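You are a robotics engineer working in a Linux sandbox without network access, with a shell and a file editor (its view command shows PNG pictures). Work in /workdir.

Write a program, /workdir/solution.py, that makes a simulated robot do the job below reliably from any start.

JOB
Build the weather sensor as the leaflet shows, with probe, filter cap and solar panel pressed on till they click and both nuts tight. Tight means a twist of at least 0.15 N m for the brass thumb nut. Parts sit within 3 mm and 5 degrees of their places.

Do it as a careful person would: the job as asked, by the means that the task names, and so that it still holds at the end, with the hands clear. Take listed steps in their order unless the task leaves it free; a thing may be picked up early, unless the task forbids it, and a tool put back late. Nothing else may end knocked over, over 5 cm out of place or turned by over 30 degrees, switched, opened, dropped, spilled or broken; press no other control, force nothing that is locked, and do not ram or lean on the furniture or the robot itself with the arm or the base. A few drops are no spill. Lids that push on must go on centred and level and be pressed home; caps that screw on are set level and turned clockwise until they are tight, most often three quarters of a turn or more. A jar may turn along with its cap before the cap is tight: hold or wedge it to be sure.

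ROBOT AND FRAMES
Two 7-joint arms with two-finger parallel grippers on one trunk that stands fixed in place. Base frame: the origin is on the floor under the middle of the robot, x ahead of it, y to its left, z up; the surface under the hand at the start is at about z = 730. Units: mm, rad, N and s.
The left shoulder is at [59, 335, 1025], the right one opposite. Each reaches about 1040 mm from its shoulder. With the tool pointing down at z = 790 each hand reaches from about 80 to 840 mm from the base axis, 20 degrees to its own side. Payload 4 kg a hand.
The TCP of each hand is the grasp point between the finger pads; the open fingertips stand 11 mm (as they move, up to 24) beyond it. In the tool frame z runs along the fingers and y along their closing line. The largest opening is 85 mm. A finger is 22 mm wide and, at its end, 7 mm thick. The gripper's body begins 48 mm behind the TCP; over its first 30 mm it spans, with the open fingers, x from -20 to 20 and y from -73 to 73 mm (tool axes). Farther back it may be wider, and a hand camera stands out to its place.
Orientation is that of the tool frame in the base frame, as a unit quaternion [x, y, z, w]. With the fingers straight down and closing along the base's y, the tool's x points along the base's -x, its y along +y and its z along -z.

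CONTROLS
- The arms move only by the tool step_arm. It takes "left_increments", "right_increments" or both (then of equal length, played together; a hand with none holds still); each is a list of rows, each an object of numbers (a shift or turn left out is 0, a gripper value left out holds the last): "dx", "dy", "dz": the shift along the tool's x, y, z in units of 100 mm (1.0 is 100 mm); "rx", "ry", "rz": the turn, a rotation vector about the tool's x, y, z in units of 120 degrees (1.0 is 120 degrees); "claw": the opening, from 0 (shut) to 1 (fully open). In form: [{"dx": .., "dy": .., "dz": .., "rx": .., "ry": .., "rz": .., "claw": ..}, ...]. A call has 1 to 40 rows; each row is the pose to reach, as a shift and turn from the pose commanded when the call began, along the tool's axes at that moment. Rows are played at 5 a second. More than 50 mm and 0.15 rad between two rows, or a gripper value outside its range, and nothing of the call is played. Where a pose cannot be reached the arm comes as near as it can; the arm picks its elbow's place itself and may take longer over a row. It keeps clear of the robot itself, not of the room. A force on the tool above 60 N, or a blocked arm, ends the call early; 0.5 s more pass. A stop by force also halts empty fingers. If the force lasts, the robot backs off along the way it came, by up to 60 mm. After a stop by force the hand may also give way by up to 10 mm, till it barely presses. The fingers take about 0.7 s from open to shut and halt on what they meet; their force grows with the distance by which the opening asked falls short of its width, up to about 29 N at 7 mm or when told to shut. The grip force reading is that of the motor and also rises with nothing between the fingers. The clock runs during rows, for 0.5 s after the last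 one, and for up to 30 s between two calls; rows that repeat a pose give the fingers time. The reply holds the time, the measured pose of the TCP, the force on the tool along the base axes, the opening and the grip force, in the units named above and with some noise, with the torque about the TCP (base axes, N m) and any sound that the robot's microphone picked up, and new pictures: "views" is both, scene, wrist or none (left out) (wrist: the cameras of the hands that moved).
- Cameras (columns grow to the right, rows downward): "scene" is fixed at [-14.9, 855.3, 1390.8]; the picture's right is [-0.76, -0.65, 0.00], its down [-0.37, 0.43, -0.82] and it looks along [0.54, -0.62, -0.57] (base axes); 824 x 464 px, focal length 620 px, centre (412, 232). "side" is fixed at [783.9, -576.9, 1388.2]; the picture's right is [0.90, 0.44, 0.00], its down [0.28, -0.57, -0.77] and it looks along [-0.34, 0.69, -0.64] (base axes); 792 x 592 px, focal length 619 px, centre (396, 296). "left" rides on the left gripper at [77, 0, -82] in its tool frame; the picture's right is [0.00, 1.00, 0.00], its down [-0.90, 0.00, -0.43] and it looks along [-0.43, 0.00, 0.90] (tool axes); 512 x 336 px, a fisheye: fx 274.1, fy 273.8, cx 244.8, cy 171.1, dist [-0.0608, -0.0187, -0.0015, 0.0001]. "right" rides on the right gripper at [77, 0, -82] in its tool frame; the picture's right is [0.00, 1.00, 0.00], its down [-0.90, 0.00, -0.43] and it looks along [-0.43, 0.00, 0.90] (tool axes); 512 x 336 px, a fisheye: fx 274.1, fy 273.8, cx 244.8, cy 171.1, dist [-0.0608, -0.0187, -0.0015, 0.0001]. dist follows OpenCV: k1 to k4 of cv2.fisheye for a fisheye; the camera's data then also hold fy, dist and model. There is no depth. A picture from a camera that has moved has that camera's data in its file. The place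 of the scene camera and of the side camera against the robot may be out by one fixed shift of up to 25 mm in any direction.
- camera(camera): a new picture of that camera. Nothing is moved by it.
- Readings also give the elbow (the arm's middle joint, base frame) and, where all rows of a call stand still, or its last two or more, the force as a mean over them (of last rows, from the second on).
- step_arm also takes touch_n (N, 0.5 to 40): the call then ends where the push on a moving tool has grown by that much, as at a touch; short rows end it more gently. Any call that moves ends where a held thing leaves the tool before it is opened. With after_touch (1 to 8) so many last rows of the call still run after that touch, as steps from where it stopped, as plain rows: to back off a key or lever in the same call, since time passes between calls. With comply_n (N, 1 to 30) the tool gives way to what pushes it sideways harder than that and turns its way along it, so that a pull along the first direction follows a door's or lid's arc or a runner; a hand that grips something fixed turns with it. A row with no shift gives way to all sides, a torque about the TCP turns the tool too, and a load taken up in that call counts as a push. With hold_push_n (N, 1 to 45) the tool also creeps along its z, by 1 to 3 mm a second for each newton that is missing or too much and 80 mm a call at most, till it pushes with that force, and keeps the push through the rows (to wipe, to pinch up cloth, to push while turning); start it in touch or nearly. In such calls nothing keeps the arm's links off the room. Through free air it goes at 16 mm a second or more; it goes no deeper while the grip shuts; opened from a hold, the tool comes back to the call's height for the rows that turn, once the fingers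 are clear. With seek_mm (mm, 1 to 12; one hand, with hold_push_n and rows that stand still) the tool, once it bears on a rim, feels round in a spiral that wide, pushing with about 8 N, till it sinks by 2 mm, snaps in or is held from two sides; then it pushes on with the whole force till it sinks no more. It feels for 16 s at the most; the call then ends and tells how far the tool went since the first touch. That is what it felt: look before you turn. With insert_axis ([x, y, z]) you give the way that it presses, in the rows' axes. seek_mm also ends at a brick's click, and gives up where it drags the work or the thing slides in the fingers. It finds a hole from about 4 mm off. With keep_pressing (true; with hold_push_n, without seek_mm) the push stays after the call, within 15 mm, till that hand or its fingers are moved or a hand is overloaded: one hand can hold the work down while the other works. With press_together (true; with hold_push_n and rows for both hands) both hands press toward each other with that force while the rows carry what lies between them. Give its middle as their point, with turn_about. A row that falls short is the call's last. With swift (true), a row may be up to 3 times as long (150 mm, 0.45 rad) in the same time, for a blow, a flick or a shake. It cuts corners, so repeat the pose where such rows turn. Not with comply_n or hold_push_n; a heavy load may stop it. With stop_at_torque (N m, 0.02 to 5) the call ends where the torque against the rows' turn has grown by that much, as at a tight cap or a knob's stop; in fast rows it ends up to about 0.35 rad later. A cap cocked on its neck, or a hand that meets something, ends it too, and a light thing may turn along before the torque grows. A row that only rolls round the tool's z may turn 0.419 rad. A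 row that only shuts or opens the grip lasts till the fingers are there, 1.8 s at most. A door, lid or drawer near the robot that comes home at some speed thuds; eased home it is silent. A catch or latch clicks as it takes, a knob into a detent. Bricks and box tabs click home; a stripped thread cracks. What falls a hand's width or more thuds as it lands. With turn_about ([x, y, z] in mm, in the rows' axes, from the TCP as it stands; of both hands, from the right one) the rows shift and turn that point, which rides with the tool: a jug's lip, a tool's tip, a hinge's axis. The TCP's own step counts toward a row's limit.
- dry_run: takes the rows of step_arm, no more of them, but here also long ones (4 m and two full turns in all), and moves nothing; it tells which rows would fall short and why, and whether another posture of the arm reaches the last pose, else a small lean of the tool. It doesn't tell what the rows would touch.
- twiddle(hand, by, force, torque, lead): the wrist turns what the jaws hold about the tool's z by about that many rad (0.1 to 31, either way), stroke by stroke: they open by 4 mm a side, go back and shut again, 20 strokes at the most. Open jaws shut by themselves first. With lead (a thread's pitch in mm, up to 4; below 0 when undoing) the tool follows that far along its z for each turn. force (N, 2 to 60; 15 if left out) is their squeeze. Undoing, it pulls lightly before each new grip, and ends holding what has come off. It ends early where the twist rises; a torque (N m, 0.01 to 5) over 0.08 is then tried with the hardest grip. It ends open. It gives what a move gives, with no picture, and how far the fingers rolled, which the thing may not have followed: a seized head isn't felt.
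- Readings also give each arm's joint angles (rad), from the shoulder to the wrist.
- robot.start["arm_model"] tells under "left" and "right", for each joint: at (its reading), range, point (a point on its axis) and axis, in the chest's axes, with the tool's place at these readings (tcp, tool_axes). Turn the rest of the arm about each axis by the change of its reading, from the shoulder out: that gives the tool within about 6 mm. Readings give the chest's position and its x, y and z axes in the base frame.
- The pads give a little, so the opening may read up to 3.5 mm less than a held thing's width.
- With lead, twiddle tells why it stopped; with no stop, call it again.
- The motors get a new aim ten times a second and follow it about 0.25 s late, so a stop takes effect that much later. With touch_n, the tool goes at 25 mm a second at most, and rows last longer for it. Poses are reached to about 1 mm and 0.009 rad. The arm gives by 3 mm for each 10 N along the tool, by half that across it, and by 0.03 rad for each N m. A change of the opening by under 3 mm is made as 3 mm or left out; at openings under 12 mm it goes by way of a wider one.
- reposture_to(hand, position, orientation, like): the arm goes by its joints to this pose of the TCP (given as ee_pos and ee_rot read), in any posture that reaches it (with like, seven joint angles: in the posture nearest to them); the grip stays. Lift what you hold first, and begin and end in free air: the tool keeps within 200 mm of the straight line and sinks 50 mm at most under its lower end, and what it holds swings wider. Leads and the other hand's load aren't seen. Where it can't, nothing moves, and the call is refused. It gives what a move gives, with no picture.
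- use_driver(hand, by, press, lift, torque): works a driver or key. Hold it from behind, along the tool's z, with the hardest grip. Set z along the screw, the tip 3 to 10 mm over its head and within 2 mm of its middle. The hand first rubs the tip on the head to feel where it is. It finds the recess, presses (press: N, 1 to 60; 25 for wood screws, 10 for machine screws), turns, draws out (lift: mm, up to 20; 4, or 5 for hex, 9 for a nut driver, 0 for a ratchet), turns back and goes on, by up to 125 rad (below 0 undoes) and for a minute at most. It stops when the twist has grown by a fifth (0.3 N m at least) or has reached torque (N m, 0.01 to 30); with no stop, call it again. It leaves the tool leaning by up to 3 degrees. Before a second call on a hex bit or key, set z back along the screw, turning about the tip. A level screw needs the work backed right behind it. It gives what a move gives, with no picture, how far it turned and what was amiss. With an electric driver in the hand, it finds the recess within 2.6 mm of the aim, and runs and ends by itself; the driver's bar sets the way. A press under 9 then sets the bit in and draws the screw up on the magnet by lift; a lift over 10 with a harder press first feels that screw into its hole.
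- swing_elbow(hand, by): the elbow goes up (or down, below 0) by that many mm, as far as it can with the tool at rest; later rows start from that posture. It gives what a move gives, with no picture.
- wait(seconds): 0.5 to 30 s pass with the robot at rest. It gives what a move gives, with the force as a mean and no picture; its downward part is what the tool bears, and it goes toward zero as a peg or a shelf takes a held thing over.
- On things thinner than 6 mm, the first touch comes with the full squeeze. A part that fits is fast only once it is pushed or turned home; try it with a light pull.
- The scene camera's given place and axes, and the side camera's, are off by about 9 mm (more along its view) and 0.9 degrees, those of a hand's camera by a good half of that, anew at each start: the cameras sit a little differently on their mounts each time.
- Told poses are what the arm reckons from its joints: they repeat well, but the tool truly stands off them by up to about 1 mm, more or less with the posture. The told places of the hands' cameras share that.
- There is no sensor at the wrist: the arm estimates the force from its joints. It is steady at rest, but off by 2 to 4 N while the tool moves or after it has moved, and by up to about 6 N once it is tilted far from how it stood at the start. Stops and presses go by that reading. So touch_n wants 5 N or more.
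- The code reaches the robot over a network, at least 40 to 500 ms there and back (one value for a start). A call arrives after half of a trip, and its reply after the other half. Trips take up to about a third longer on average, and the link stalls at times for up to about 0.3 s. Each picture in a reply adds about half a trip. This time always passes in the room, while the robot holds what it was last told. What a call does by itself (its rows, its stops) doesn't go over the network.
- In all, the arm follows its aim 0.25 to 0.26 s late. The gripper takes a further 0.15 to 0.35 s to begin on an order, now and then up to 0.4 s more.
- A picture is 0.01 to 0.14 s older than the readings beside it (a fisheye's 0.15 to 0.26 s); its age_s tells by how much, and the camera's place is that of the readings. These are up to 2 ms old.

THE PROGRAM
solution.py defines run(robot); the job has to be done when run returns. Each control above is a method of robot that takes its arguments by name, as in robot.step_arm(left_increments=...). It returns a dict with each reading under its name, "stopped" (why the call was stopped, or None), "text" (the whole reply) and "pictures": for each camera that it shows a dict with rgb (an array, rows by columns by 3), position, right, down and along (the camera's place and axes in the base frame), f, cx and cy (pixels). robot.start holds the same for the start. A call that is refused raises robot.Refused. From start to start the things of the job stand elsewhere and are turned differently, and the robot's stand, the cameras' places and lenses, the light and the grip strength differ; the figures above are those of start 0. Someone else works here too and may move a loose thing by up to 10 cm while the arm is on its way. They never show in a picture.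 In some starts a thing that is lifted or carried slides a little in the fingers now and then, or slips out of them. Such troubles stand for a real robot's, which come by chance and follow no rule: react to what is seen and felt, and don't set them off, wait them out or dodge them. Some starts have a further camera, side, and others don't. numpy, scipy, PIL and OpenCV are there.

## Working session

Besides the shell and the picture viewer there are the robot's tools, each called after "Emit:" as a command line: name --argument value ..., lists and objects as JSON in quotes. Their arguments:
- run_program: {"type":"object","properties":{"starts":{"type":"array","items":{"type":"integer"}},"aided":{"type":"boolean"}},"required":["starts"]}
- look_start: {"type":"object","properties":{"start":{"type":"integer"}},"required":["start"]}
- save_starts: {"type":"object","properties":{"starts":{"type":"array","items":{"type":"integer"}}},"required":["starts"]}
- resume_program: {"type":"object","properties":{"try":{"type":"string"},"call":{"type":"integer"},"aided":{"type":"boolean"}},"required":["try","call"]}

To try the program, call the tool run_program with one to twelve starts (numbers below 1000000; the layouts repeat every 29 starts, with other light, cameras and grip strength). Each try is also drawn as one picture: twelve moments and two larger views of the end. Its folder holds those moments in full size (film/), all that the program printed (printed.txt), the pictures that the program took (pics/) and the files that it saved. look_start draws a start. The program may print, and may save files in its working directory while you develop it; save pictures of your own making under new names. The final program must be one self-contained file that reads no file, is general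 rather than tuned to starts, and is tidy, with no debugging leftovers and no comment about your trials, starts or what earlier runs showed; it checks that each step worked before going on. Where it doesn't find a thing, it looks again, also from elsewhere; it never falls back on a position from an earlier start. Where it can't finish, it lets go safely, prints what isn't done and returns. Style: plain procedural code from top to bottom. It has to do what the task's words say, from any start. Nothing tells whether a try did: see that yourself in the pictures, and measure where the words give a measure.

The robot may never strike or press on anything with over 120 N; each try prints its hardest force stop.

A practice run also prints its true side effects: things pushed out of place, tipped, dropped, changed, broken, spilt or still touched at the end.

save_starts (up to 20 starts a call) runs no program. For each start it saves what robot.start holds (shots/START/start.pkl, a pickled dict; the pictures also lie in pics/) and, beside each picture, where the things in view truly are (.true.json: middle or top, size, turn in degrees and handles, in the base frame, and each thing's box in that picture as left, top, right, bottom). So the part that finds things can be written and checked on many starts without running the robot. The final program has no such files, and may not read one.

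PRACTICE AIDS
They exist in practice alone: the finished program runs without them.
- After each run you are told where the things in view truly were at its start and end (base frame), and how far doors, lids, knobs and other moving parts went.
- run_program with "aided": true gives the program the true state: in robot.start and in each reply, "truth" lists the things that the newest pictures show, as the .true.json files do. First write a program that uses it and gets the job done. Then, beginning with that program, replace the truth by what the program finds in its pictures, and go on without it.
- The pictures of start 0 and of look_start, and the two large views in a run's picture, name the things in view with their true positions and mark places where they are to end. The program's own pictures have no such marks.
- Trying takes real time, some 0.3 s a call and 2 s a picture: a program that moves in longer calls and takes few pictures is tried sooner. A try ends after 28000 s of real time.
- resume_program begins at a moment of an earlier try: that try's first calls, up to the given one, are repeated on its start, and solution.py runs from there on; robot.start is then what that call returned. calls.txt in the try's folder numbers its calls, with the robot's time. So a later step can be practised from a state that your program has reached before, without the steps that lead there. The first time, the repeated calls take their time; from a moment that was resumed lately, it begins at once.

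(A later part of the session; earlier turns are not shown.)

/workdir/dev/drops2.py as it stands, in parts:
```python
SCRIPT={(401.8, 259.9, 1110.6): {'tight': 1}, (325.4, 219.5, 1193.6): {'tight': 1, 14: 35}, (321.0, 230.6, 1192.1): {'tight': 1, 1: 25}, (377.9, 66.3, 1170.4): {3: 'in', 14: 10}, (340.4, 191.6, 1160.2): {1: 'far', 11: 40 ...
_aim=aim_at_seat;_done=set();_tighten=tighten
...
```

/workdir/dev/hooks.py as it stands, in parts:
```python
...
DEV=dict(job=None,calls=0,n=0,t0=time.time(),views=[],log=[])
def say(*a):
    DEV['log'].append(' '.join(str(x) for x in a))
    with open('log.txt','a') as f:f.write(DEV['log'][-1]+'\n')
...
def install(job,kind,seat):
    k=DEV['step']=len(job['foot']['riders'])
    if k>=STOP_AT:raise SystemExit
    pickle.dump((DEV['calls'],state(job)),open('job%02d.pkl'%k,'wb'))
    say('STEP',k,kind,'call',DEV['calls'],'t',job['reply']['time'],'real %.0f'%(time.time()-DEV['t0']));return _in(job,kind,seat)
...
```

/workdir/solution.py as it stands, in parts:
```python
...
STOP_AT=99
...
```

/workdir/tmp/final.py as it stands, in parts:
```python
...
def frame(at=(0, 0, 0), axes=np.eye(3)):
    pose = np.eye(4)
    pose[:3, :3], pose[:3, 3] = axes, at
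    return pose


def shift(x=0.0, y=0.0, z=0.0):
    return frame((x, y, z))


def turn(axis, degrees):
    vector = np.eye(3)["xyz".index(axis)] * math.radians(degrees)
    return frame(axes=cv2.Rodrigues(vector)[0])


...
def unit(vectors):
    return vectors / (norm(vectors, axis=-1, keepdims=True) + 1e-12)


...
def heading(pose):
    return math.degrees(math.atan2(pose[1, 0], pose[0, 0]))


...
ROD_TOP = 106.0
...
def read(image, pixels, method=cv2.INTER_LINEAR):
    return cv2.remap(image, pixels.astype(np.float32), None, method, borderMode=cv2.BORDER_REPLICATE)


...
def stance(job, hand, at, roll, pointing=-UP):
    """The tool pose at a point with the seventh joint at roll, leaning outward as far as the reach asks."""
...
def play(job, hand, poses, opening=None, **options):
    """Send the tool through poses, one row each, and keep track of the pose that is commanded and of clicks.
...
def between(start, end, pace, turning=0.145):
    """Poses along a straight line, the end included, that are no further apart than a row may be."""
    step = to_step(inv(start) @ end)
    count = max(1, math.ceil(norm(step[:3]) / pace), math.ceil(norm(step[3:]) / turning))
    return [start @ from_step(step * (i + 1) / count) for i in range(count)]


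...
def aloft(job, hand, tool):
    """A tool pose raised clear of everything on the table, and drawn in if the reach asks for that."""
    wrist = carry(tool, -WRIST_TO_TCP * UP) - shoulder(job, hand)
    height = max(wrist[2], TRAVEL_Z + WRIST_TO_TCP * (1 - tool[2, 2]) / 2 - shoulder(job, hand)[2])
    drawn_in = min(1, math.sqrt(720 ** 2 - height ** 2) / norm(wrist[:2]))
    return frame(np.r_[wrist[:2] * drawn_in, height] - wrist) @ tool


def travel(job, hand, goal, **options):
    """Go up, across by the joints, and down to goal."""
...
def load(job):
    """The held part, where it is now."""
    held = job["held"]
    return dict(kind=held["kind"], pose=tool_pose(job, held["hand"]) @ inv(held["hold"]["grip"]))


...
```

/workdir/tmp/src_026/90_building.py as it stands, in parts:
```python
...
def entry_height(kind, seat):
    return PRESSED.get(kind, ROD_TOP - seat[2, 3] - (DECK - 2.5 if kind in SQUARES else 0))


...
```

```bash
cd /workdir; python - <<'E'
exec(open('dev/ed.py').read())
between('dev/hooks.py','def install(job,kind,seat):','    if k>=STOP_AT','''def install(job,kind,seat):
    k=DEV['step']=len(job['foot']['riders'])
''')
import json
plans={
 '022_start207':dict(tight=1),
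 '022_start208':{'tight':1,14:35},
 '022_start209':{'tight':1,1:25},
 '022_start201':{3:'in',14:10},
 '022_start204':{1:'far',11:40},
 '021_start159':{5:58,14:60},
 '021_start160':{2:47,11:10},
 '021_start163':{2:77,1:45},
 '021_start167':{2:59,12:30},
 '021_start169':{5:3,11:70},
 '021_start149':{10:19,9:'in'},
 '021_start162':{12:45,13:9},
}
T={tuple(json.load(open('runs/%s/pics/000_left.json'%r))['position']):p for r,p in plans.items()}
open('dev/drops2.py','w').write('SCRIPT=%r\n'%T+'''_aim=aim_at_seat;_done=set();_tighten=tighten
def script(job):
    at=np.array(job['robot'].start['pictures']['left']['position']);return SCRIPT[min(SCRIPT,key=lambda k:norm(at-k))]
def aim_at_seat(job,seat,wary):
    k=DEV['step'];held=job['held'];hand=held['hand'];r=script(job).get(k)
    if k not in _done and r is not None:
        _done.add(k)
        a=aloft(job,hand,job['aim'][hand]);clear=max(ROD_TOP-seat[2,3],entry_height(held['kind'],seat))+20
        b=aloft(job,hand,shift(z=clear)@job['foot']['pose']@seat@held['hold']['grip'])
        if r in('in','far'):
            at=shift(z=clear)@job['foot']['pose']@shift(0,18,seat[2,3])@turn('z',heading(seat))@held['hold']['grip'] if r=='in' else stance(job,hand,job['board']['pose'][:3,3]+[-285,120,75],0.5)
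            travel(job,hand,at,rest=2);play(job,hand,[job['aim'][hand]]*2,opening=held['hold']['width']+8);play(job,hand,[job['aim'][hand]]*2,opening=0)
            travel(job,hand,b)
        else:
            d=a[:3,3]-b[:3,3];L=norm(d);at=frame(unit(d)*r)@b
            travel(job,hand,frame(unit(d)*min(50,L-r+1))@at)
            P=between(job['aim'][hand],at,15)
            play(job,hand,P,opening=[None]*max(0,len(P)-2)+[held['hold']['width']+8]);play(job,hand,[job['aim'][hand]]*2,opening=0)
        say('DROP',held['kind'],r)
        raise RuntimeError('DROP %s %s'%(held['kind'],r))
    return _aim(job,seat,wary)
def tighten(job,seat):return _tighten(job,seat) if script(job).get('tight') else True
''')
E
python dev/final.py; python dev/lint.py; python dev/build.py limit=5400 extra=dev/drops2.py; rm -rf tmp/src_026; cp -r src tmp/src_026; sed -n '/^def take_off/,$p' src/90_building.py
```

```text
1756 lines
unused top set()
def take_off(job, keep):
    """Lift the last part off the rods and set it aside; tell whether as few are left on the foot as are to be kept."""
    riders = job["foot"]["riders"]
    seek_lost(job, *STEPS[len(riders)])
    place_foot(job)
    if len(riders) <= keep:
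        return True
    part = dict(members(job["foot"])[-1], on_rods=True)
    riders.pop()
    lose(job, part)
    return fetch(job, [part], None)


def persist(job, action, *args):
    """Repeat an action till it tells that it is done, getting the hands clear after each mishap."""
    job.update(mishaps=0, surveys=0)
    for _ in range(30):
        try:
            if job["troubled"]:
                recover(job)
            job["troubled"] = False
            if action(job, *args):
                return
        except (RuntimeError, job["robot"].Refused) as mishap:
            print(f"Trying again: {mishap}.")
            job.update(mishaps=job["mishaps"] + 1, troubled=True)
            if job["mishaps"] > 8:
                break
    raise LookupError("too much went wrong")


def install(job, kind, seat):
    persist(job, bring, kind, seat)
    if kind in PRESSED and not job["clicked"]:
        persist(job, push_home)
    if kind == "nut":
        persist(job, tighten, seat)
    job["clicked"] = False


def build(job):
    """Go through the steps. If stuck while the shield is loose, open it once: a part may have fallen into it."""
    riders, opened = job["foot"]["riders"], False
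    while job["done"] < len(STEPS):
        kind, seat = STEPS[job["done"]]
        try:
            install(job, kind, seat)
        except LookupError as reason:
            if opened or len(riders) < 3 or riders[-1]["kind"] in ("nut", "panel"):
                raise
            print(f"Opening the shield again, as {reason}.")
            while len(riders) > 2:
                job["done"] = len(riders) - 1
                persist(job, take_off, job["done"])
            job["lost"][kind], opened = middle(job["foot"]), True
        job["done"] = len(riders)


def run(robot):
    job = dict(robot=robot, start=robot.start, reply=robot.start, aim={}, mount={}, loose=[], lost={}, held=None,
               done=0, troubled=False, clicked=False)
    for hand in HANDS:
        lens = robot.start["pictures"][hand]
        left, _, right = np.linalg.svd(np.c_[lens["right"], lens["down"], lens["along"]])
        job["aim"][hand] = tool_pose(job, hand)
        job["mount"][hand] = inv(job["aim"][hand]) @ frame(lens["position"], left @ right)
    try:
        persist(job, take_stock)
        build(job)
        print("The weather sensor is built.")
    except LookupError as reason:
        print(f"Stopped, as {reason}. Not done: {', '.join(kind for kind, _ in STEPS[job['done']:])}.")
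    try:
        recover(job)
        for hand in HANDS:
            park(job, hand)
    except (RuntimeError, robot.Refused) as mishap:
        print(f"The hands are not clear: {mishap}.")
```

Emit:
run_program --starts '[207,208,209,201,204,159,160,163,167,169,149,162]' --aided true

```text
start 207: the program ran to its end; ended at 1279 s after 434 calls; force stops 0; side effects: none; picture: runs/026_start207/film.png
truly, at the start (base frame, mm): shield foot middle [563.0, 185.0, 794.0], turned -90.0 degrees; louvre plate middle [563.0, 360.0, 752.0], turned -87.0 degrees; louvre spacer middle [471.0, 123.0, 750.0], turned -154.0 degrees; louvre spacer middle [646.0, 188.0, 750.0], turned 82.0 degrees; louvre plate middle [465.0, 512.0, 752.0], turned 97.0 degrees; louvre spacer middle [561.0, 85.0, 750.0], turned 67.0 degrees; louvre spacer middle [565.0, 36.0, 750.0], turned -72.0 degrees; louvre plate middle [678.0, 553.0, 752.0], turned 160.0 degrees; louvre spacer middle [524.0, 36.0, 750.0], turned 116.0 degrees; louvre spacer middle [526.0, -75.0, 750.0], turned 110.0 degrees; shield roof middle [700.0, 27.0, 754.0], turned 2.0 degrees; humidity probe middle [436.0, 294.0, 752.0], turned 125.0 degrees; filter cap middle [432.0, 76.0, 740.0], turned -21.0 degrees; brass thumb nut middle [487.0, -103.0, 748.0], turned 26.0 degrees; brass thumb nut middle [446.0, -105.0, 737.0], turned -167.0 degrees; solar panel middle [741.0, -146.0, 752.0], turned 116.0 degrees
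truly, at the end (base frame, mm): shield foot middle [562.0, 186.0, 794.0], turned -96.0 degrees; louvre plate middle [563.0, 186.0, 771.0], turned -96.0 degrees; louvre spacer middle [559.0, 152.0, 803.0], turned -164.0 degrees; louvre spacer middle [559.0, 152.0, 782.0], turned 53.0 degrees; louvre plate middle [562.0, 186.0, 792.0], turned 84.0 degrees; louvre spacer middle [567.0, 220.0, 782.0], turned 58.0 degrees; louvre spacer middle [566.0, 220.0, 803.0], turned -72.0 degrees; louvre plate middle [563.0, 186.0, 812.0], turned 84.0 degrees; louvre spacer middle [558.0, 153.0, 823.0], turned 107.0 degrees; louvre spacer middle [566.0, 220.0, 823.0], turned 107.0 degrees; shield roof middle [563.0, 186.0, 834.0], turned -97.0 degrees; humidity probe middle [562.0, 186.0, 774.0], turned 83.0 degrees; filter cap middle [562.0, 186.0, 795.0], turned -30.0 degrees; brass thumb nut middle [559.0, 152.0, 842.0], turned 177.0 degrees; brass thumb nut middle [566.0, 220.0, 842.0], turned 93.0 degrees; solar panel middle [563.0, 186.0, 846.0], turned 82.0 degrees
Trying again: the foot is not where it was.
The weather sensor is built.
END riders 15 t 1278.5 real 3430

start 208: the program ran to its end; ended at 1218 s after 467 calls; force stops 0; side effects: none; picture: runs/026_start208/film.png
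truly, at the start (base frame, mm): shield foot middle [563.0, 135.0, 794.0], turned -90.0 degrees; louvre plate middle [655.0, 314.0, 752.0], turned 165.0 degrees; louvre spacer middle [434.0, 91.0, 736.0], turned -90.0 degrees; louvre spacer middle [577.0, -81.0, 750.0], turned 141.0 degrees; louvre plate middle [494.0, 442.0, 752.0], turned 103.0 degrees; louvre spacer middle [464.0, -150.0, 750.0], turned 104.0 degrees; louvre spacer middle [760.0, 158.0, 750.0], turned 17.0 degrees; louvre plate middle [700.0, 470.0, 752.0], turned -169.0 degrees; louvre spacer middle [595.0, -126.0, 750.0], turned -22.0 degrees; louvre spacer middle [495.0, -127.0, 750.0], turned 77.0 degrees; shield roof middle [703.0, 35.0, 754.0], turned -93.0 degrees; humidity probe middle [509.0, 272.0, 763.0], turned 91.0 degrees; filter cap middle [450.0, 41.0, 740.0], turned -171.0 degrees; brass thumb nut middle [441.0, -98.0, 737.0], turned 158.0 degrees; brass thumb nut middle [533.0, -149.0, 748.0], turned -102.0 degrees; solar panel middle [750.0, -190.0, 752.0], turned -107.0 degrees
truly, at the end (base frame, mm): shield foot middle [565.0, 136.0, 794.0], turned -92.0 degrees; louvre plate middle [564.0, 137.0, 771.0], turned 88.0 degrees; louvre spacer middle [563.0, 103.0, 782.0], turned -52.0 degrees; louvre spacer middle [564.0, 102.0, 803.0], turned 148.0 degrees; louvre plate middle [565.0, 137.0, 792.0], turned 88.0 degrees; louvre spacer middle [566.0, 170.0, 823.0], turned 114.0 degrees; louvre spacer middle [566.0, 170.0, 782.0], turned 30.0 degrees; louvre plate middle [565.0, 136.0, 812.0], turned 89.0 degrees; louvre spacer middle [566.0, 170.0, 803.0], turned -27.0 degrees; louvre spacer middle [564.0, 102.0, 823.0], turned 60.0 degrees; shield roof middle [565.0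, 137.0, 834.0], turned -92.0 degrees; humidity probe middle [565.0, 136.0, 774.0], turned 88.0 degrees; filter cap middle [565.0, 136.0, 795.0], turned -174.0 degrees; brass thumb nut middle [564.0, 102.0, 842.0], turned -139.0 degrees; brass thumb nut middle [566.0, 170.0, 842.0], turned 91.0 degrees; solar panel middle [565.0, 137.0, 846.0], turned -92.0 degrees
Trying again: the fingers shut to 0 mm on the plate.
Trying again: DROP panel 35.
The weather sensor is built.
END riders 15 t 1217.9 real 3005

start 209: the program ran to its end; ended at 1921 s after 662 calls; force stops 0; side effects: none; picture: runs/026_start209/film.png
truly, at the start (base frame, mm): shield foot middle [613.0, 135.0, 794.0], turned -90.0 degrees; louvre plate middle [613.0, 310.0, 752.0], turned -87.0 degrees; louvre spacer middle [490.0, -17.0, 739.0], turned -146.0 degrees; louvre spacer middle [716.0, -64.0, 750.0], turned -91.0 degrees; louvre plate middle [579.0, 498.0, 752.0], turned -123.0 degrees; louvre spacer middle [549.0, -126.0, 750.0], turned 173.0 degrees; louvre spacer middle [738.0, 237.0, 750.0], turned -54.0 degrees; louvre plate middle [749.0, 491.0, 752.0], turned -21.0 degrees; louvre spacer middle [586.0, -24.0, 750.0], turned 115.0 degrees; louvre spacer middle [500.0, 81.0, 739.0], turned -13.0 degrees; shield roof middle [753.0, 35.0, 754.0], turned -93.0 degrees; humidity probe middle [485.0, 316.0, 738.0], turned -90.0 degrees; filter cap middle [529.0, 176.0, 751.0], turned 21.0 degrees; brass thumb nut middle [494.0, -75.0, 737.0], turned -45.0 degrees; brass thumb nut middle [629.0, -103.0, 748.0], turned -114.0 degrees; solar panel middle [792.0, -172.0, 752.0], turned 51.0 degrees
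truly, at the end (base frame, mm): shield foot middle [612.0, 136.0, 794.0], turned -91.0 degrees; louvre plate middle [613.0, 135.0, 771.0], turned -91.0 degrees; louvre spacer middle [612.0, 169.0, 803.0], turned -146.0 degrees; louvre spacer middle [612.0, 102.0, 823.0], turned -68.0 degrees; louvre plate middle [612.0, 135.0, 792.0], turned -91.0 degrees; louvre spacer middle [613.0, 169.0, 823.0], turned 176.0 degrees; louvre spacer middle [612.0, 101.0, 803.0], turned -126.0 degrees; louvre plate middle [613.0, 135.0, 812.0], turned -91.0 degrees; louvre spacer middle [612.0, 169.0, 782.0], turned 113.0 degrees; louvre spacer middle [612.0, 101.0, 782.0], turned -12.0 degrees; shield roof middle [612.0, 136.0, 834.0], turned -90.0 degrees; humidity probe middle [612.0, 136.0, 774.0], turned 88.0 degrees; filter cap middle [612.0, 136.0, 795.0], turned 1.0 degrees; brass thumb nut middle [612.0, 170.0, 842.0], turned 32.0 degrees; brass thumb nut middle [612.0, 102.0, 842.0], turned 32.0 degrees; solar panel middle [612.0, 136.0, 846.0], turned 90.0 degrees
Trying again: the probe is not where it was.
Trying again: the probe is not where it was.
Trying again: DROP cap 25.
Trying again: the fingers shut to 0 mm on the spacer.
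Trying again: a move was stopped: stopped in row 3 (left hand): the held thing left the tool; the commanded pose is now the measured one.
Trying again: a move was stopped: stopped in row 3 (left hand): the held thing left the tool; the commanded pose is now the measured one.
Trying again: a move was stopped: stopped (left hand): the held thing left the tool; the commanded pose is now the measured one.
The weather sensor is built.
END riders 15 t 1920.5 real 3947

start 201: the program ran to its end; ended at 2287 s after 889 calls; force stops 0; side effects: none; picture: runs/026_start201/film.png
truly, at the start (base frame, mm): shield foot middle [663.0, 35.0, 794.0], turned -90.0 degrees; louvre plate middle [663.0, 210.0, 752.0], turned -87.0 degrees; louvre spacer middle [535.0, -43.0, 739.0], turned 149.0 degrees; louvre spacer middle [677.0, -67.0, 750.0], turned -104.0 degrees; louvre plate middle [670.0, 443.0, 751.0], turned 19.0 degrees; louvre spacer middle [534.0, -261.0, 736.0], turned -90.0 degrees; louvre spacer middle [827.0, -177.0, 750.0], turned 116.0 degrees; louvre plate middle [803.0, 285.0, 752.0], turned -85.0 degrees; louvre spacer middle [562.0, 105.0, 750.0], turned -162.0 degrees; louvre spacer middle [644.0, -246.0, 750.0], turned -84.0 degrees; shield roof middle [804.0, -65.0, 754.0], turned -93.0 degrees; humidity probe middle [522.0, 182.0, 752.0], turned -78.0 degrees; filter cap middle [536.0, -93.0, 740.0], turned 56.0 degrees; brass thumb nut middle [601.0, -264.0, 748.0], turned 105.0 degrees; brass thumb nut middle [533.0, -162.0, 737.0], turned 157.0 degrees; solar panel middle [699.0, -355.0, 752.0], turned 5.0 degrees
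truly, at the end (base frame, mm): shield foot middle [664.0, 35.0, 794.0], turned -90.0 degrees; louvre plate middle [664.0, 35.0, 771.0], turned -90.0 degrees; louvre spacer middle [664.0, 69.0, 782.0], turned 145.0 degrees; louvre spacer middle [664.0, 1.0, 782.0], turned -67.0 degrees; louvre plate middle [664.0, 35.0, 812.0], turned -90.0 degrees; louvre spacer middle [664.0, 1.0, 823.0], turned 16.0 degrees; louvre spacer middle [664.0, 1.0, 803.0], turned 159.0 degrees; louvre plate middle [664.0, 34.0, 792.0], turned -90.0 degrees; louvre spacer middle [646.0, 35.0, 761.0], turned -125.0 degrees; louvre spacer middle [664.0, 69.0, 803.0], turned -86.0 degrees; shield roof middle [804.0, -65.0, 754.0], turned -93.0 degrees; humidity probe middle [664.0, 35.0, 774.0], turned -90.0 degrees; filter cap middle [664.0, 35.0, 795.0], turned 60.0 degrees; brass thumb nut middle [601.0, -264.0, 748.0], turned 105.0 degrees; brass thumb nut middle [533.0, -162.0, 737.0], turned 157.0 degrees; solar panel middle [599.0, -83.0, 752.0], turned 121.0 degrees
Trying again: DROP spacer in.
Trying again: the fingers shut to 0 mm on the spacer.
Trying again: a move was stopped: stopped in row 1 (left hand): the held thing left the tool; the commanded pose is now the measured one.
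Opening the shield again, as too much went wrong.
Trying again: there is no way to take the spacer.
Trying again: a move was stopped: stopped in row 6 (right hand): the held thing left the tool; the commanded pose is now the measured one.
Trying again: there is no way to take the spacer.
Trying again: there is no way to take the spacer.
Trying again: there is no way to take the spacer.
Trying again: there is no way to take the spacer.
Trying again: there is no way to take the spacer.
Trying again: there is no way to take the spacer.
Stopped, as no spacer was found. Not done: spacer, roof, nut, nut, panel.
END riders 10 t 2287.1 real 3684

start 204: the program ran to its end; ended at 2256 s after 537 calls; force stops 0; side effects: none; picture: runs/026_start204/film.png
truly, at the start (base frame, mm): shield foot middle [613.0, 35.0, 794.0], turned -90.0 degrees; louvre plate middle [613.0, 210.0, 752.0], turned -87.0 degrees; louvre spacer middle [494.0, 59.0, 739.0], turned 53.0 degrees; louvre spacer middle [718.0, 165.0, 750.0], turned 12.0 degrees; louvre plate middle [569.0, 446.0, 751.0], turned 34.0 degrees; louvre spacer middle [547.0, -243.0, 750.0], turned 112.0 degrees; louvre spacer middle [691.0, 165.0, 750.0], turned 96.0 degrees; louvre plate middle [753.0, 285.0, 752.0], turned -85.0 degrees; louvre spacer middle [500.0, -199.0, 739.0], turned 7.0 degrees; louvre spacer middle [467.0, -25.0, 739.0], turned -143.0 degrees; shield roof middle [754.0, -65.0, 754.0], turned -93.0 degrees; humidity probe middle [516.0, 219.0, 763.0], turned 26.0 degrees; filter cap middle [486.0, 109.0, 738.0], turned -88.0 degrees; brass thumb nut middle [661.0, -267.0, 748.0], turned -81.0 degrees; brass thumb nut middle [526.0, -283.0, 748.0], turned -153.0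 degrees; solar panel middle [713.0, -240.0, 752.0], turned -5.0 degrees
truly, at the end (base frame, mm): shield foot middle [614.0, 35.0, 794.0], turned -90.0 degrees; louvre plate middle [614.0, 34.0, 771.0], turned -90.0 degrees; louvre spacer middle [614.0, 1.0, 782.0], turned 13.0 degrees; louvre spacer middle [614.0, 69.0, 803.0], turned 17.0 degrees; louvre plate middle [614.0, 34.0, 814.0], turned -90.0 degrees; louvre spacer middle [614.0, 69.0, 826.0], turned 117.0 degrees; louvre spacer middle [613.0, 69.0, 782.0], turned 62.0 degrees; louvre plate middle [613.0, 35.0, 792.0], turned -90.0 degrees; louvre spacer middle [614.0, 1.0, 826.0], turned 5.0 degrees; louvre spacer middle [613.0, 1.0, 803.0], turned -155.0 degrees; shield roof middle [666.0, 66.0, 798.0], turned -80.0 degrees; humidity probe middle [614.0, 35.0, 774.0], turned -91.0 degrees; filter cap middle [614.0, 35.0, 795.0], turned -161.0 degrees; brass thumb nut middle [661.0, -267.0, 748.0], turned -81.0 degrees; brass thumb nut middle [526.0, -283.0, 748.0], turned -153.0 degrees; solar panel middle [713.0, -240.0, 752.0], turned -5.0 degrees
Trying again: DROP cap far.
Trying again: DROP roof 40.
Trying again: the foot was not found again.
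Trying again: the foot was not found again.
Trying again: the foot was not found again.
Trying again: the foot was not found again.
Trying again: the foot was not found again.
Trying again: the foot was not found again.
Trying again: the foot was not found again.
Trying again: the foot was not found again.
Opening the shield again, as too much went wrong.
Trying again: the foot was not found again.
Trying again: the foot was not found again.
Trying again: the foot was not found again.
Trying again: the foot was not found again.
Trying again: the foot was not found again.
Trying again: the foot was not found again.
Trying again: the foot was not found again.
Trying again: the foot was not found again.
Trying again: the foot was not found again.
Stopped, as too much went wrong. Not done: spacer, roof, nut, nut, panel.
END riders 11 t 2255.8 real 3684

start 159: the program ran to its end; ended at 1313 s after 468 calls; force stops 0; side effects: none; picture: runs/026_start159/film.png
truly, at the start (base frame, mm): shield foot middle [567.0, 220.0, 794.0], turned 89.0 degrees; louvre plate middle [563.0, 360.0, 752.0], turned -87.0 degrees; louvre spacer middle [412.0, 132.0, 739.0], turned -29.0 degrees; louvre spacer middle [664.0, 311.0, 750.0], turned -160.0 degrees; louvre plate middle [477.0, 578.0, 748.0], turned 32.0 degrees; louvre spacer middle [443.0, -69.0, 739.0], turned -4.0 degrees; louvre spacer middle [678.0, 270.0, 750.0], turned 158.0 degrees; louvre plate middle [650.0, 570.0, 752.0], turned -16.0 degrees; louvre spacer middle [599.0, -72.0, 750.0], turned 174.0 degrees; louvre spacer middle [562.0, 52.0, 750.0], turned -81.0 degrees; shield roof middle [703.0, 85.0, 754.0], turned -93.0 degrees; humidity probe middle [462.0, 375.0, 763.0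], turned -15.0 degrees; filter cap middle [432.0, 70.0, 740.0], turned 131.0 degrees; brass thumb nut middle [460.0, 155.0, 748.0], turned -35.0 degrees; brass thumb nut middle [552.0, 16.0, 748.0], turned 148.0 degrees; solar panel middle [751.0, -73.0, 752.0], turned 164.0 degrees
truly, at the end (base frame, mm): shield foot middle [567.0, 220.0, 794.0], turned 89.0 degrees; louvre plate middle [568.0, 220.0, 771.0], turned -91.0 degrees; louvre spacer middle [568.0, 255.0, 803.0], turned -32.0 degrees; louvre spacer middle [568.0, 254.0, 782.0], turned -161.0 degrees; louvre plate middle [567.0, 220.0, 812.0], turned 90.0 degrees; louvre spacer middle [568.0, 254.0, 823.0], turned -3.0 degrees; louvre spacer middle [566.0, 186.0, 782.0], turned 159.0 degrees; louvre plate middle [568.0, 219.0, 792.0], turned 89.0 degrees; louvre spacer middle [567.0, 186.0, 823.0], turned 177.0 degrees; louvre spacer middle [567.0, 186.0, 803.0], turned -80.0 degrees; shield roof middle [567.0, 221.0, 834.0], turned -90.0 degrees; humidity probe middle [567.0, 220.0, 774.0], turned -90.0 degrees; filter cap middle [567.0, 220.0, 795.0], turned 130.0 degrees; brass thumb nut middle [567.0, 186.0, 848.0], turned -113.0 degrees; brass thumb nut middle [568.0, 254.0, 848.0], turned 141.0 degrees; solar panel middle [569.0, 139.0, 752.0], turned 88.0 degrees
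Trying again: DROP plate 58.
Trying again: row 1 steps farther than a row can; nothing moved.
Trying again: the spacer is not where it was.
Trying again: DROP panel 60.
Trying again: there is no way to take the panel.
Trying again: there is no way to take the panel.
Trying again: there is no way to take the panel.
Trying again: there is no way to take the panel.
Trying again: there is no way to take the panel.
Trying again: there is no way to take the panel.
Trying again: there is no way to take the panel.
Trying again: there is no way to take the panel.
Stopped, as too much went wrong. Not done: panel.
END riders 14 t 1313.0 real 2432

start 160: the program ran to its end; ended at 1895 s after 424 calls; force stops 0; side effects: none; picture: runs/026_start160/film.png
truly, at the start (base frame, mm): shield foot middle [563.0, 135.0, 794.0], turned -90.0 degrees; louvre plate middle [563.0, 310.0, 752.0], turned -87.0 degrees; louvre spacer middle [479.0, 211.0, 750.0], turned 85.0 degrees; louvre spacer middle [690.0, 162.0, 750.0], turned 136.0 degrees; louvre plate middle [524.0, 555.0, 750.0], turned 57.0 degrees; louvre spacer middle [491.0, -162.0, 750.0], turned -178.0 degrees; louvre spacer middle [581.0, -19.0, 750.0], turned 145.0 degrees; louvre plate middle [703.0, 385.0, 752.0], turned -85.0 degrees; louvre spacer middle [416.0, 112.0, 739.0], turned -60.0 degrees; louvre spacer middle [441.0, -45.0, 739.0], turned 33.0 degrees; shield roof middle [703.0, 35.0, 754.0], turned -93.0 degrees; humidity probe middle [435.0, 277.0, 752.0], turned 67.0 degrees; filter cap middle [462.0, -195.0, 751.0], turned 92.0 degrees; brass thumb nut middle [535.0, -14.0, 748.0], turned 94.0 degrees; brass thumb nut middle [486.0, -57.0, 748.0], turned -106.0 degrees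; solar panel middle [695.0, -107.0, 752.0], turned 56.0 degrees
truly, at the end (base frame, mm): shield foot middle [564.0, 135.0, 794.0], turned -90.0 degrees; louvre plate middle [564.0, 135.0, 771.0], turned -90.0 degrees; louvre spacer middle [564.0, 101.0, 782.0], turned 87.0 degrees; louvre spacer middle [563.0, 169.0, 782.0], turned 133.0 degrees; louvre plate middle [563.0, 136.0, 812.0], turned 89.0 degrees; louvre spacer middle [564.0, 169.0, 824.0], turned -174.0 degrees; louvre spacer middle [563.0, 169.0, 803.0], turned 152.0 degrees; louvre plate middle [563.0, 135.0, 792.0], turned -90.0 degrees; louvre spacer middle [563.0, 101.0, 803.0], turned -62.0 degrees; louvre spacer middle [564.0, 101.0, 824.0], turned 33.0 degrees; shield roof middle [624.0, 121.0, 803.0], turned -98.0 degrees; humidity probe middle [564.0, 135.0, 774.0], turned 90.0 degrees; filter cap middle [564.0, 135.0, 795.0], turned 91.0 degrees; brass thumb nut middle [535.0, -14.0, 748.0], turned 94.0 degrees; brass thumb nut middle [486.0, -57.0, 748.0], turned -106.0 degrees; solar panel middle [695.0, -107.0, 752.0], turned 56.0 degrees
Trying again: DROP plate 47.
Trying again: DROP roof 10.
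Trying again: the foot was not found again.
Trying again: the foot was not found again.
Trying again: the foot was not found again.
Trying again: the foot was not found again.
Trying again: the foot was not found again.
Trying again: the foot was not found again.
Trying again: the foot was not found again.
Trying again: the foot was not found again.
Opening the shield again, as too much went wrong.
Trying again: the foot was not found again.
Trying again: the foot was not found again.
Trying again: the foot was not found again.
Trying again: the foot was not found again.
Trying again: the foot was not found again.
Trying again: the foot was not found again.
Trying again: the foot was not found again.
Trying again: the foot was not found again.
Trying again: the foot was not found again.
Stopped, as too much went wrong. Not done: spacer, roof, nut, nut, panel.
END riders 11 t 1894.8 real 3190

start 163: the program ran to its end; ended at 1128 s after 441 calls; force stops 0; side effects: none; picture: runs/026_start163/film.png
truly, at the start (base frame, mm): shield foot middle [563.0, 85.0, 794.0], turned -90.0 degrees; louvre plate middle [563.0, 260.0, 752.0], turned -87.0 degrees; louvre spacer middle [522.0, -65.0, 750.0], turned -29.0 degrees; louvre spacer middle [604.0, -8.0, 750.0], turned 32.0 degrees; louvre plate middle [540.0, 497.0, 751.0], turned -99.0 degrees; louvre spacer middle [558.0, -66.0, 750.0], turned 22.0 degrees; louvre spacer middle [697.0, 185.0, 750.0], turned -137.0 degrees; louvre plate middle [695.0, 410.0, 752.0], turned -151.0 degrees; louvre spacer middle [500.0, -196.0, 750.0], turned 106.0 degrees; louvre spacer middle [447.0, -80.0, 739.0], turned -165.0 degrees; shield roof middle [704.0, -15.0, 754.0], turned -93.0 degrees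; humidity probe middle [465.0, 259.0, 763.0], turned -162.0 degrees; filter cap middle [471.0, 60.0, 751.0], turned -128.0 degrees; brass thumb nut middle [554.0, -210.0, 748.0], turned -90.0 degrees; brass thumb nut middle [473.0, -149.0, 748.0], turned -83.0 degrees; solar panel middle [714.0, -223.0, 752.0], turned 19.0 degrees
truly, at the end (base frame, mm): shield foot middle [564.0, 85.0, 794.0], turned -90.0 degrees; louvre plate middle [564.0, 85.0, 771.0], turned -90.0 degrees; louvre spacer middle [564.0, 51.0, 803.0], turned -30.0 degrees; louvre spacer middle [564.0, 50.0, 782.0], turned 26.0 degrees; louvre plate middle [564.0, 85.0, 812.0], turned -90.0 degrees; louvre spacer middle [564.0, 119.0, 782.0], turned 17.0 degrees; louvre spacer middle [564.0, 50.0, 823.0], turned -99.0 degrees; louvre plate middle [564.0, 85.0, 792.0], turned 90.0 degrees; louvre spacer middle [564.0, 119.0, 823.0], turned 113.0 degrees; louvre spacer middle [564.0, 119.0, 803.0], turned -169.0 degrees; shield roof middle [564.0, 86.0, 834.0], turned -90.0 degrees; humidity probe middle [564.0, 85.0, 774.0], turned 90.0 degrees; filter cap middle [564.0, 85.0, 795.0], turned 136.0 degrees; brass thumb nut middle [564.0, 119.0, 848.0], turned -87.0 degrees; brass thumb nut middle [564.0, 51.0, 848.0], turned -89.0 degrees; solar panel middle [564.0, 86.0, 846.0], turned 90.0 degrees
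Trying again: DROP cap 45.
Trying again: DROP plate 77.
Trying again: the fingers shut to 0 mm on the spacer.
The weather sensor is built.
END riders 15 t 1127.6 real 2086

start 167: the program ran to its end; ended at 1544 s after 517 calls; force stops 0; side effects: none; picture: runs/026_start167/film.png
truly, at the start (base frame, mm): shield foot middle [613.0, 135.0, 794.0], turned -90.0 degrees; louvre plate middle [613.0, 310.0, 752.0], turned -87.0 degrees; louvre spacer middle [663.0, -123.0, 750.0], turned 24.0 degrees; louvre spacer middle [660.0, -65.0, 750.0], turned -150.0 degrees; louvre plate middle [498.0, 488.0, 749.0], turned -6.0 degrees; louvre spacer middle [631.0, -166.0, 750.0], turned -144.0 degrees; louvre spacer middle [736.0, 165.0, 750.0], turned 52.0 degrees; louvre plate middle [739.0, 488.0, 752.0], turned 165.0 degrees; louvre spacer middle [596.0, 51.0, 750.0], turned -63.0 degrees; louvre spacer middle [542.0, -162.0, 750.0], turned -57.0 degrees; shield roof middle [766.0, 33.0, 754.0], turned 0.0 degrees; humidity probe middle [494.0, 218.0, 752.0], turned 10.0 degrees; filter cap middle [469.0, 170.0, 740.0], turned 128.0 degrees; brass thumb nut middle [583.0, -183.0, 748.0], turned 93.0 degrees; brass thumb nut middle [600.0, -66.0, 748.0], turned -1.0 degrees; solar panel middle [726.0, -207.0, 752.0], turned -113.0 degrees
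truly, at the end (base frame, mm): shield foot middle [614.0, 135.0, 794.0], turned -90.0 degrees; louvre plate middle [615.0, 135.0, 771.0], turned -90.0 degrees; louvre spacer middle [614.0, 169.0, 803.0], turned 14.0 degrees; louvre spacer middle [615.0, 101.0, 803.0], turned -140.0 degrees; louvre plate middle [614.0, 135.0, 792.0], turned -90.0 degrees; louvre spacer middle [614.0, 102.0, 823.0], turned -148.0 degrees; louvre spacer middle [614.0, 169.0, 782.0], turned 51.0 degrees; louvre plate middle [614.0, 135.0, 812.0], turned 90.0 degrees; louvre spacer middle [614.0, 101.0, 782.0], turned -63.0 degrees; louvre spacer middle [614.0, 169.0, 823.0], turned -67.0 degrees; shield roof middle [615.0, 135.0, 834.0], turned -90.0 degrees; humidity probe middle [614.0, 135.0, 774.0], turned -90.0 degrees; filter cap middle [614.0, 135.0, 795.0], turned 120.0 degrees; brass thumb nut middle [614.0, 169.0, 848.0], turned 89.0 degrees; brass thumb nut middle [614.0, 101.0, 848.0], turned -3.0 degrees; solar panel middle [535.0, -89.0, 752.0], turned -83.0 degrees
Trying again: DROP plate 59.
Trying again: a move was stopped: stopped in row 3 (left hand): the held thing left the tool; the commanded pose is now the measured one.
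Trying again: DROP nut 30.
Trying again: a move was stopped: stopped (right hand): the held thing left the tool; the commanded pose is now the measured one.
Trying again: there is no way to take the panel.
Trying again: there is no way to take the panel.
Trying again: there is no way to take the panel.
Trying again: there is no way to take the panel.
Trying again: there is no way to take the panel.
Trying again: there is no way to take the panel.
Trying again: there is no way to take the panel.
Trying again: there is no way to take the panel.
Stopped, as too much went wrong. Not done: panel.
END riders 14 t 1543.9 real 2641

start 169: the program ran to its end; ended at 1995 s after 463 calls; force stops 0; side effects: none; picture: runs/026_start169/film.png
truly, at the start (base frame, mm): shield foot middle [613.0, 235.0, 794.0], turned -90.0 degrees; louvre plate middle [613.0, 410.0, 752.0], turned -87.0 degrees; louvre spacer middle [510.0, 100.0, 750.0], turned -87.0 degrees; louvre spacer middle [706.0, 327.0, 750.0], turned 31.0 degrees; louvre plate middle [554.0, 581.0, 752.0], turned 127.0 degrees; louvre spacer middle [485.0, 187.0, 739.0], turned 135.0 degrees; louvre spacer middle [743.0, 235.0, 750.0], turned 41.0 degrees; louvre plate middle [753.0, 485.0, 752.0], turned -85.0 degrees; louvre spacer middle [477.0, 70.0, 739.0], turned -115.0 degrees; louvre spacer middle [454.0, 190.0, 739.0], turned 86.0 degrees; shield roof middle [729.0, 55.0, 754.0], turned -74.0 degrees; humidity probe middle [493.0, 338.0, 752.0], turned 1.0 degrees; filter cap middle [515.0, 65.0, 751.0], turned -154.0 degrees; brass thumb nut middle [627.0, -96.0, 748.0], turned 125.0 degrees; brass thumb nut middle [599.0, 47.0, 748.0], turned 149.0 degrees; solar panel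 middle [710.0, -106.0, 752.0], turned 112.0 degrees
truly, at the end (base frame, mm): shield foot middle [614.0, 235.0, 794.0], turned -90.0 degrees; louvre plate middle [613.0, 235.0, 771.0], turned -90.0 degrees; louvre spacer middle [614.0, 201.0, 826.0], turned -90.0 degrees; louvre spacer middle [614.0, 269.0, 782.0], turned 28.0 degrees; louvre plate middle [614.0, 235.0, 813.0], turned 90.0 degrees; louvre spacer middle [613.0, 201.0, 803.0], turned 131.0 degrees; louvre spacer middle [614.0, 201.0, 782.0], turned 14.0 degrees; louvre plate middle [613.0, 235.0, 792.0], turned -90.0 degrees; louvre spacer middle [614.0, 269.0, 826.0], turned -118.0 degrees; louvre spacer middle [613.0, 269.0, 803.0], turned 94.0 degrees; shield roof middle [646.0, 179.0, 812.0], turned -100.0 degrees; humidity probe middle [614.0, 235.0, 774.0], turned -91.0 degrees; filter cap middle [614.0, 235.0, 795.0], turned -155.0 degrees; brass thumb nut middle [627.0, -96.0, 748.0], turned 125.0 degrees; brass thumb nut middle [599.0, 47.0, 748.0], turned 149.0 degrees; solar panel middle [710.0, -106.0, 752.0], turned 112.0 degrees
Trying again: DROP plate 3.
Trying again: a move was stopped: stopped in row 3 (left hand): the held thing left the tool; the commanded pose is now the measured one.
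Trying again: DROP roof 70.
Trying again: the foot was not found again.
Trying again: the foot was not found again.
Trying again: the foot was not found again.
Trying again: the foot was not found again.
Trying again: the foot was not found again.
Trying again: the foot was not found again.
Trying again: the foot was not found again.
Trying again: the foot was not found again.
Opening the shield again, as too much went wrong.
Trying again: the foot was not found again.
Trying again: the foot was not found again.
Trying again: the foot was not found again.
Trying again: the foot was not found again.
Trying again: the foot was not found again.
Trying again: the foot was not found again.
Trying again: the foot was not found again.
Trying again: the foot was not found again.
Trying again: the foot was not found again.
Stopped, as too much went wrong. Not done: spacer, roof, nut, nut, panel.
END riders 11 t 1994.8 real 3314

start 149: the program ran to its end; ended at 2015 s after 732 calls; force stops 16, the hardest at 78 N; side effects: none; picture: runs/026_start149/film.png
truly, at the start (base frame, mm): shield foot middle [563.0, 185.0, 794.0], turned -90.0 degrees; louvre plate middle [563.0, 360.0, 752.0], turned -87.0 degrees; louvre spacer middle [471.0, 123.0, 750.0], turned -154.0 degrees; louvre spacer middle [646.0, 188.0, 750.0], turned 82.0 degrees; louvre plate middle [465.0, 512.0, 752.0], turned 97.0 degrees; louvre spacer middle [561.0, 85.0, 750.0], turned 67.0 degrees; louvre spacer middle [565.0, 36.0, 750.0], turned -72.0 degrees; louvre plate middle [678.0, 553.0, 752.0], turned 160.0 degrees; louvre spacer middle [524.0, 36.0, 750.0], turned 116.0 degrees; louvre spacer middle [526.0, -75.0, 750.0], turned 110.0 degrees; shield roof middle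 [700.0, 27.0, 754.0], turned 2.0 degrees; humidity probe middle [436.0, 294.0, 752.0], turned 125.0 degrees; filter cap middle [432.0, 76.0, 740.0], turned -21.0 degrees; brass thumb nut middle [487.0, -103.0, 748.0], turned 26.0 degrees; brass thumb nut middle [446.0, -105.0, 737.0], turned -167.0 degrees; solar panel middle [741.0, -146.0, 752.0], turned 116.0 degrees
truly, at the end (base frame, mm): shield foot middle [563.0, 185.0, 794.0], turned -90.0 degrees; louvre plate middle [563.0, 185.0, 812.0], turned -90.0 degrees; louvre spacer middle [564.0, 151.0, 803.0], turned -160.0 degrees; louvre spacer middle [563.0, 196.0, 813.0], turned 49.0 degrees; louvre plate middle [563.0, 185.0, 771.0], turned 90.0 degrees; louvre spacer middle [563.0, 219.0, 803.0], turned 63.0 degrees; louvre spacer middle [564.0, 151.0, 782.0], turned -63.0 degrees; louvre plate middle [564.0, 185.0, 792.0], turned 90.0 degrees; louvre spacer middle [564.0, 151.0, 823.0], turned 88.0 degrees; louvre spacer middle [563.0, 219.0, 782.0], turned 116.0 degrees; shield roof middle [700.0, 27.0, 754.0], turned 2.0 degrees; humidity probe middle [563.0, 185.0, 774.0], turned 91.0 degrees; filter cap middle [563.0, 185.0, 795.0], turned -25.0 degrees; brass thumb nut middle [487.0, -103.0, 748.0], turned 26.0 degrees; brass thumb nut middle [446.0, -105.0, 737.0], turned -167.0 degrees; solar panel middle [741.0, -146.0, 752.0], turned 116.0 degrees
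l passed its limit at 60 N (the readings are from after the stop); the commanded pose is now the measured one.
Trying again: a move was stopped: stopped in row 4 (right hand): the force on the tool passed its limit at 66 N (the readings are from after the stop); the commanded pose is now the measured one.
Trying again: a move was stopped: stopped in row 4 (right hand): the force on the tool passed its limit at 71 N (the readings are from after the stop); the commanded pose is now the measured one.
Trying again: a move was stopped: stopped in row 4 (right hand): the force on the tool passed its limit at 71 N (the readings are from after the stop); the commanded pose is now the measured one.
Trying again: a move was stopped: stopped in row 4 (right hand): the force on the tool passed its limit at 69 N (the readings are from after the stop); the commanded pose is now the measured one.
Opening the shield again, as too much went wrong.
Trying again: DROP spacer 19.
Trying again: the spacer is not where it was.
Trying again: a move was stopped: stopped in row 3 (right hand): the force on the tool passed its limit at 67 N (the readings are from after the stop); the commanded pose is now the measured one.
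Trying again: a move was stopped: stopped in row 4 (right hand): the force on the tool passed its limit at 75 N (the readings are from after the stop); the commanded pose is now the measured one.
Trying again: a move was stopped: stopped in row 4 (right hand): the force on the tool passed its limit at 72 N (the readings are from after the stop); the commanded pose is now the measured one.
Trying again: a move was stopped: stopped in row 4 (right hand): the force on the tool passed its limit at 70 N (the readings are from after the stop); the commanded pose is now the measured one.
Trying again: a move was stopped: stopped in row 4 (right hand): the force on the tool passed its limit at 73 N (the readings are from after the stop); the commanded pose is now the measured one.
Trying again: a move was stopped: stopped in row 4 (right hand): the force on the tool passed its limit at 76 N (the readings are from after the stop); the commanded pose is now the measured one.
Trying again: a move was stopped: stopped in row 4 (right hand): the force on the tool passed its limit at 70 N (the readings are from after the stop); the commanded pose is now the measured one.
Stopped, as too much went wrong. Not done: spacer, roof, nut, nut, panel.
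END riders 10 t 2015.4 real 2959

start 162: the program ran to its end; ended at 2252 s after 731 calls; force stops 0; side effects: none; picture: runs/026_start162/film.png
truly, at the start (base frame, mm): shield foot middle [663.0, 185.0, 794.0], turned -90.0 degrees; louvre plate middle [663.0, 360.0, 752.0], turned -87.0 degrees; louvre spacer middle [560.0, 152.0, 750.0], turned -56.0 degrees; louvre spacer middle [732.0, 263.0, 750.0], turned -1.0 degrees; louvre plate middle [634.0, 538.0, 752.0], turned -6.0 degrees; louvre spacer middle [647.0, -109.0, 750.0], turned 153.0 degrees; louvre spacer middle [685.0, 1.0, 750.0], turned 13.0 degrees; louvre plate middle [799.0, 520.0, 752.0], turned -164.0 degrees; louvre spacer middle [541.0, 113.0, 739.0], turned -27.0 degrees; louvre spacer middle [629.0, -51.0, 750.0], turned -163.0 degrees; shield roof middle [816.0, 83.0, 754.0], turned -6.0 degrees; humidity probe middle [512.0, 342.0, 752.0], turned 115.0 degrees; filter cap middle [528.0, 257.0, 740.0], turned -57.0 degrees; brass thumb nut middle [562.0, -121.0, 748.0], turned -109.0 degrees; brass thumb nut middle [581.0, 20.0, 748.0], turned 64.0 degrees; solar panel middle [852.0, -78.0, 752.0], turned 5.0 degrees
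truly, at the end (base frame, mm): shield foot middle [664.0, 185.0, 794.0], turned -90.0 degrees; louvre plate middle [664.0, 185.0, 771.0], turned -90.0 degrees; louvre spacer middle [664.0, 219.0, 782.0], turned -67.0 degrees; louvre spacer middle [664.0, 151.0, 782.0], turned -4.0 degrees; louvre plate middle [664.0, 186.0, 791.0], turned -90.0 degrees; louvre spacer middle [664.0, 219.0, 823.0], turned 151.0 degrees; louvre spacer middle [664.0, 219.0, 803.0], turned 20.0 degrees; louvre plate middle [663.0, 185.0, 812.0], turned -90.0 degrees; louvre spacer middle [663.0, 151.0, 803.0], turned -28.0 degrees; louvre spacer middle [663.0, 151.0, 823.0], turned -166.0 degrees; shield roof middle [663.0, 184.0, 835.0], turned -90.0 degrees; humidity probe middle [664.0, 185.0, 774.0], turned 89.0 degrees; filter cap middle [664.0, 185.0, 795.0], turned -61.0 degrees; brass thumb nut middle [643.0, 211.0, 841.0], turned -149.0 degrees; brass thumb nut middle [663.0, 151.0, 848.0], turned 39.0 degrees; solar panel middle [852.0, -78.0, 752.0], turned 5.0 degrees
Trying again: the probe is not where it was.
Trying again: the fingers shut to 0 mm on the probe.
Trying again: a move was stopped: stopped in row 3 (left hand): the held thing left the tool; the commanded pose is now the measured one.
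Trying again: DROP nut 45.
Trying again: DROP nut 9.
Stopped, as no nut was found. Not done: nut, panel.
END riders 13 t 2251.8 real 3423
```

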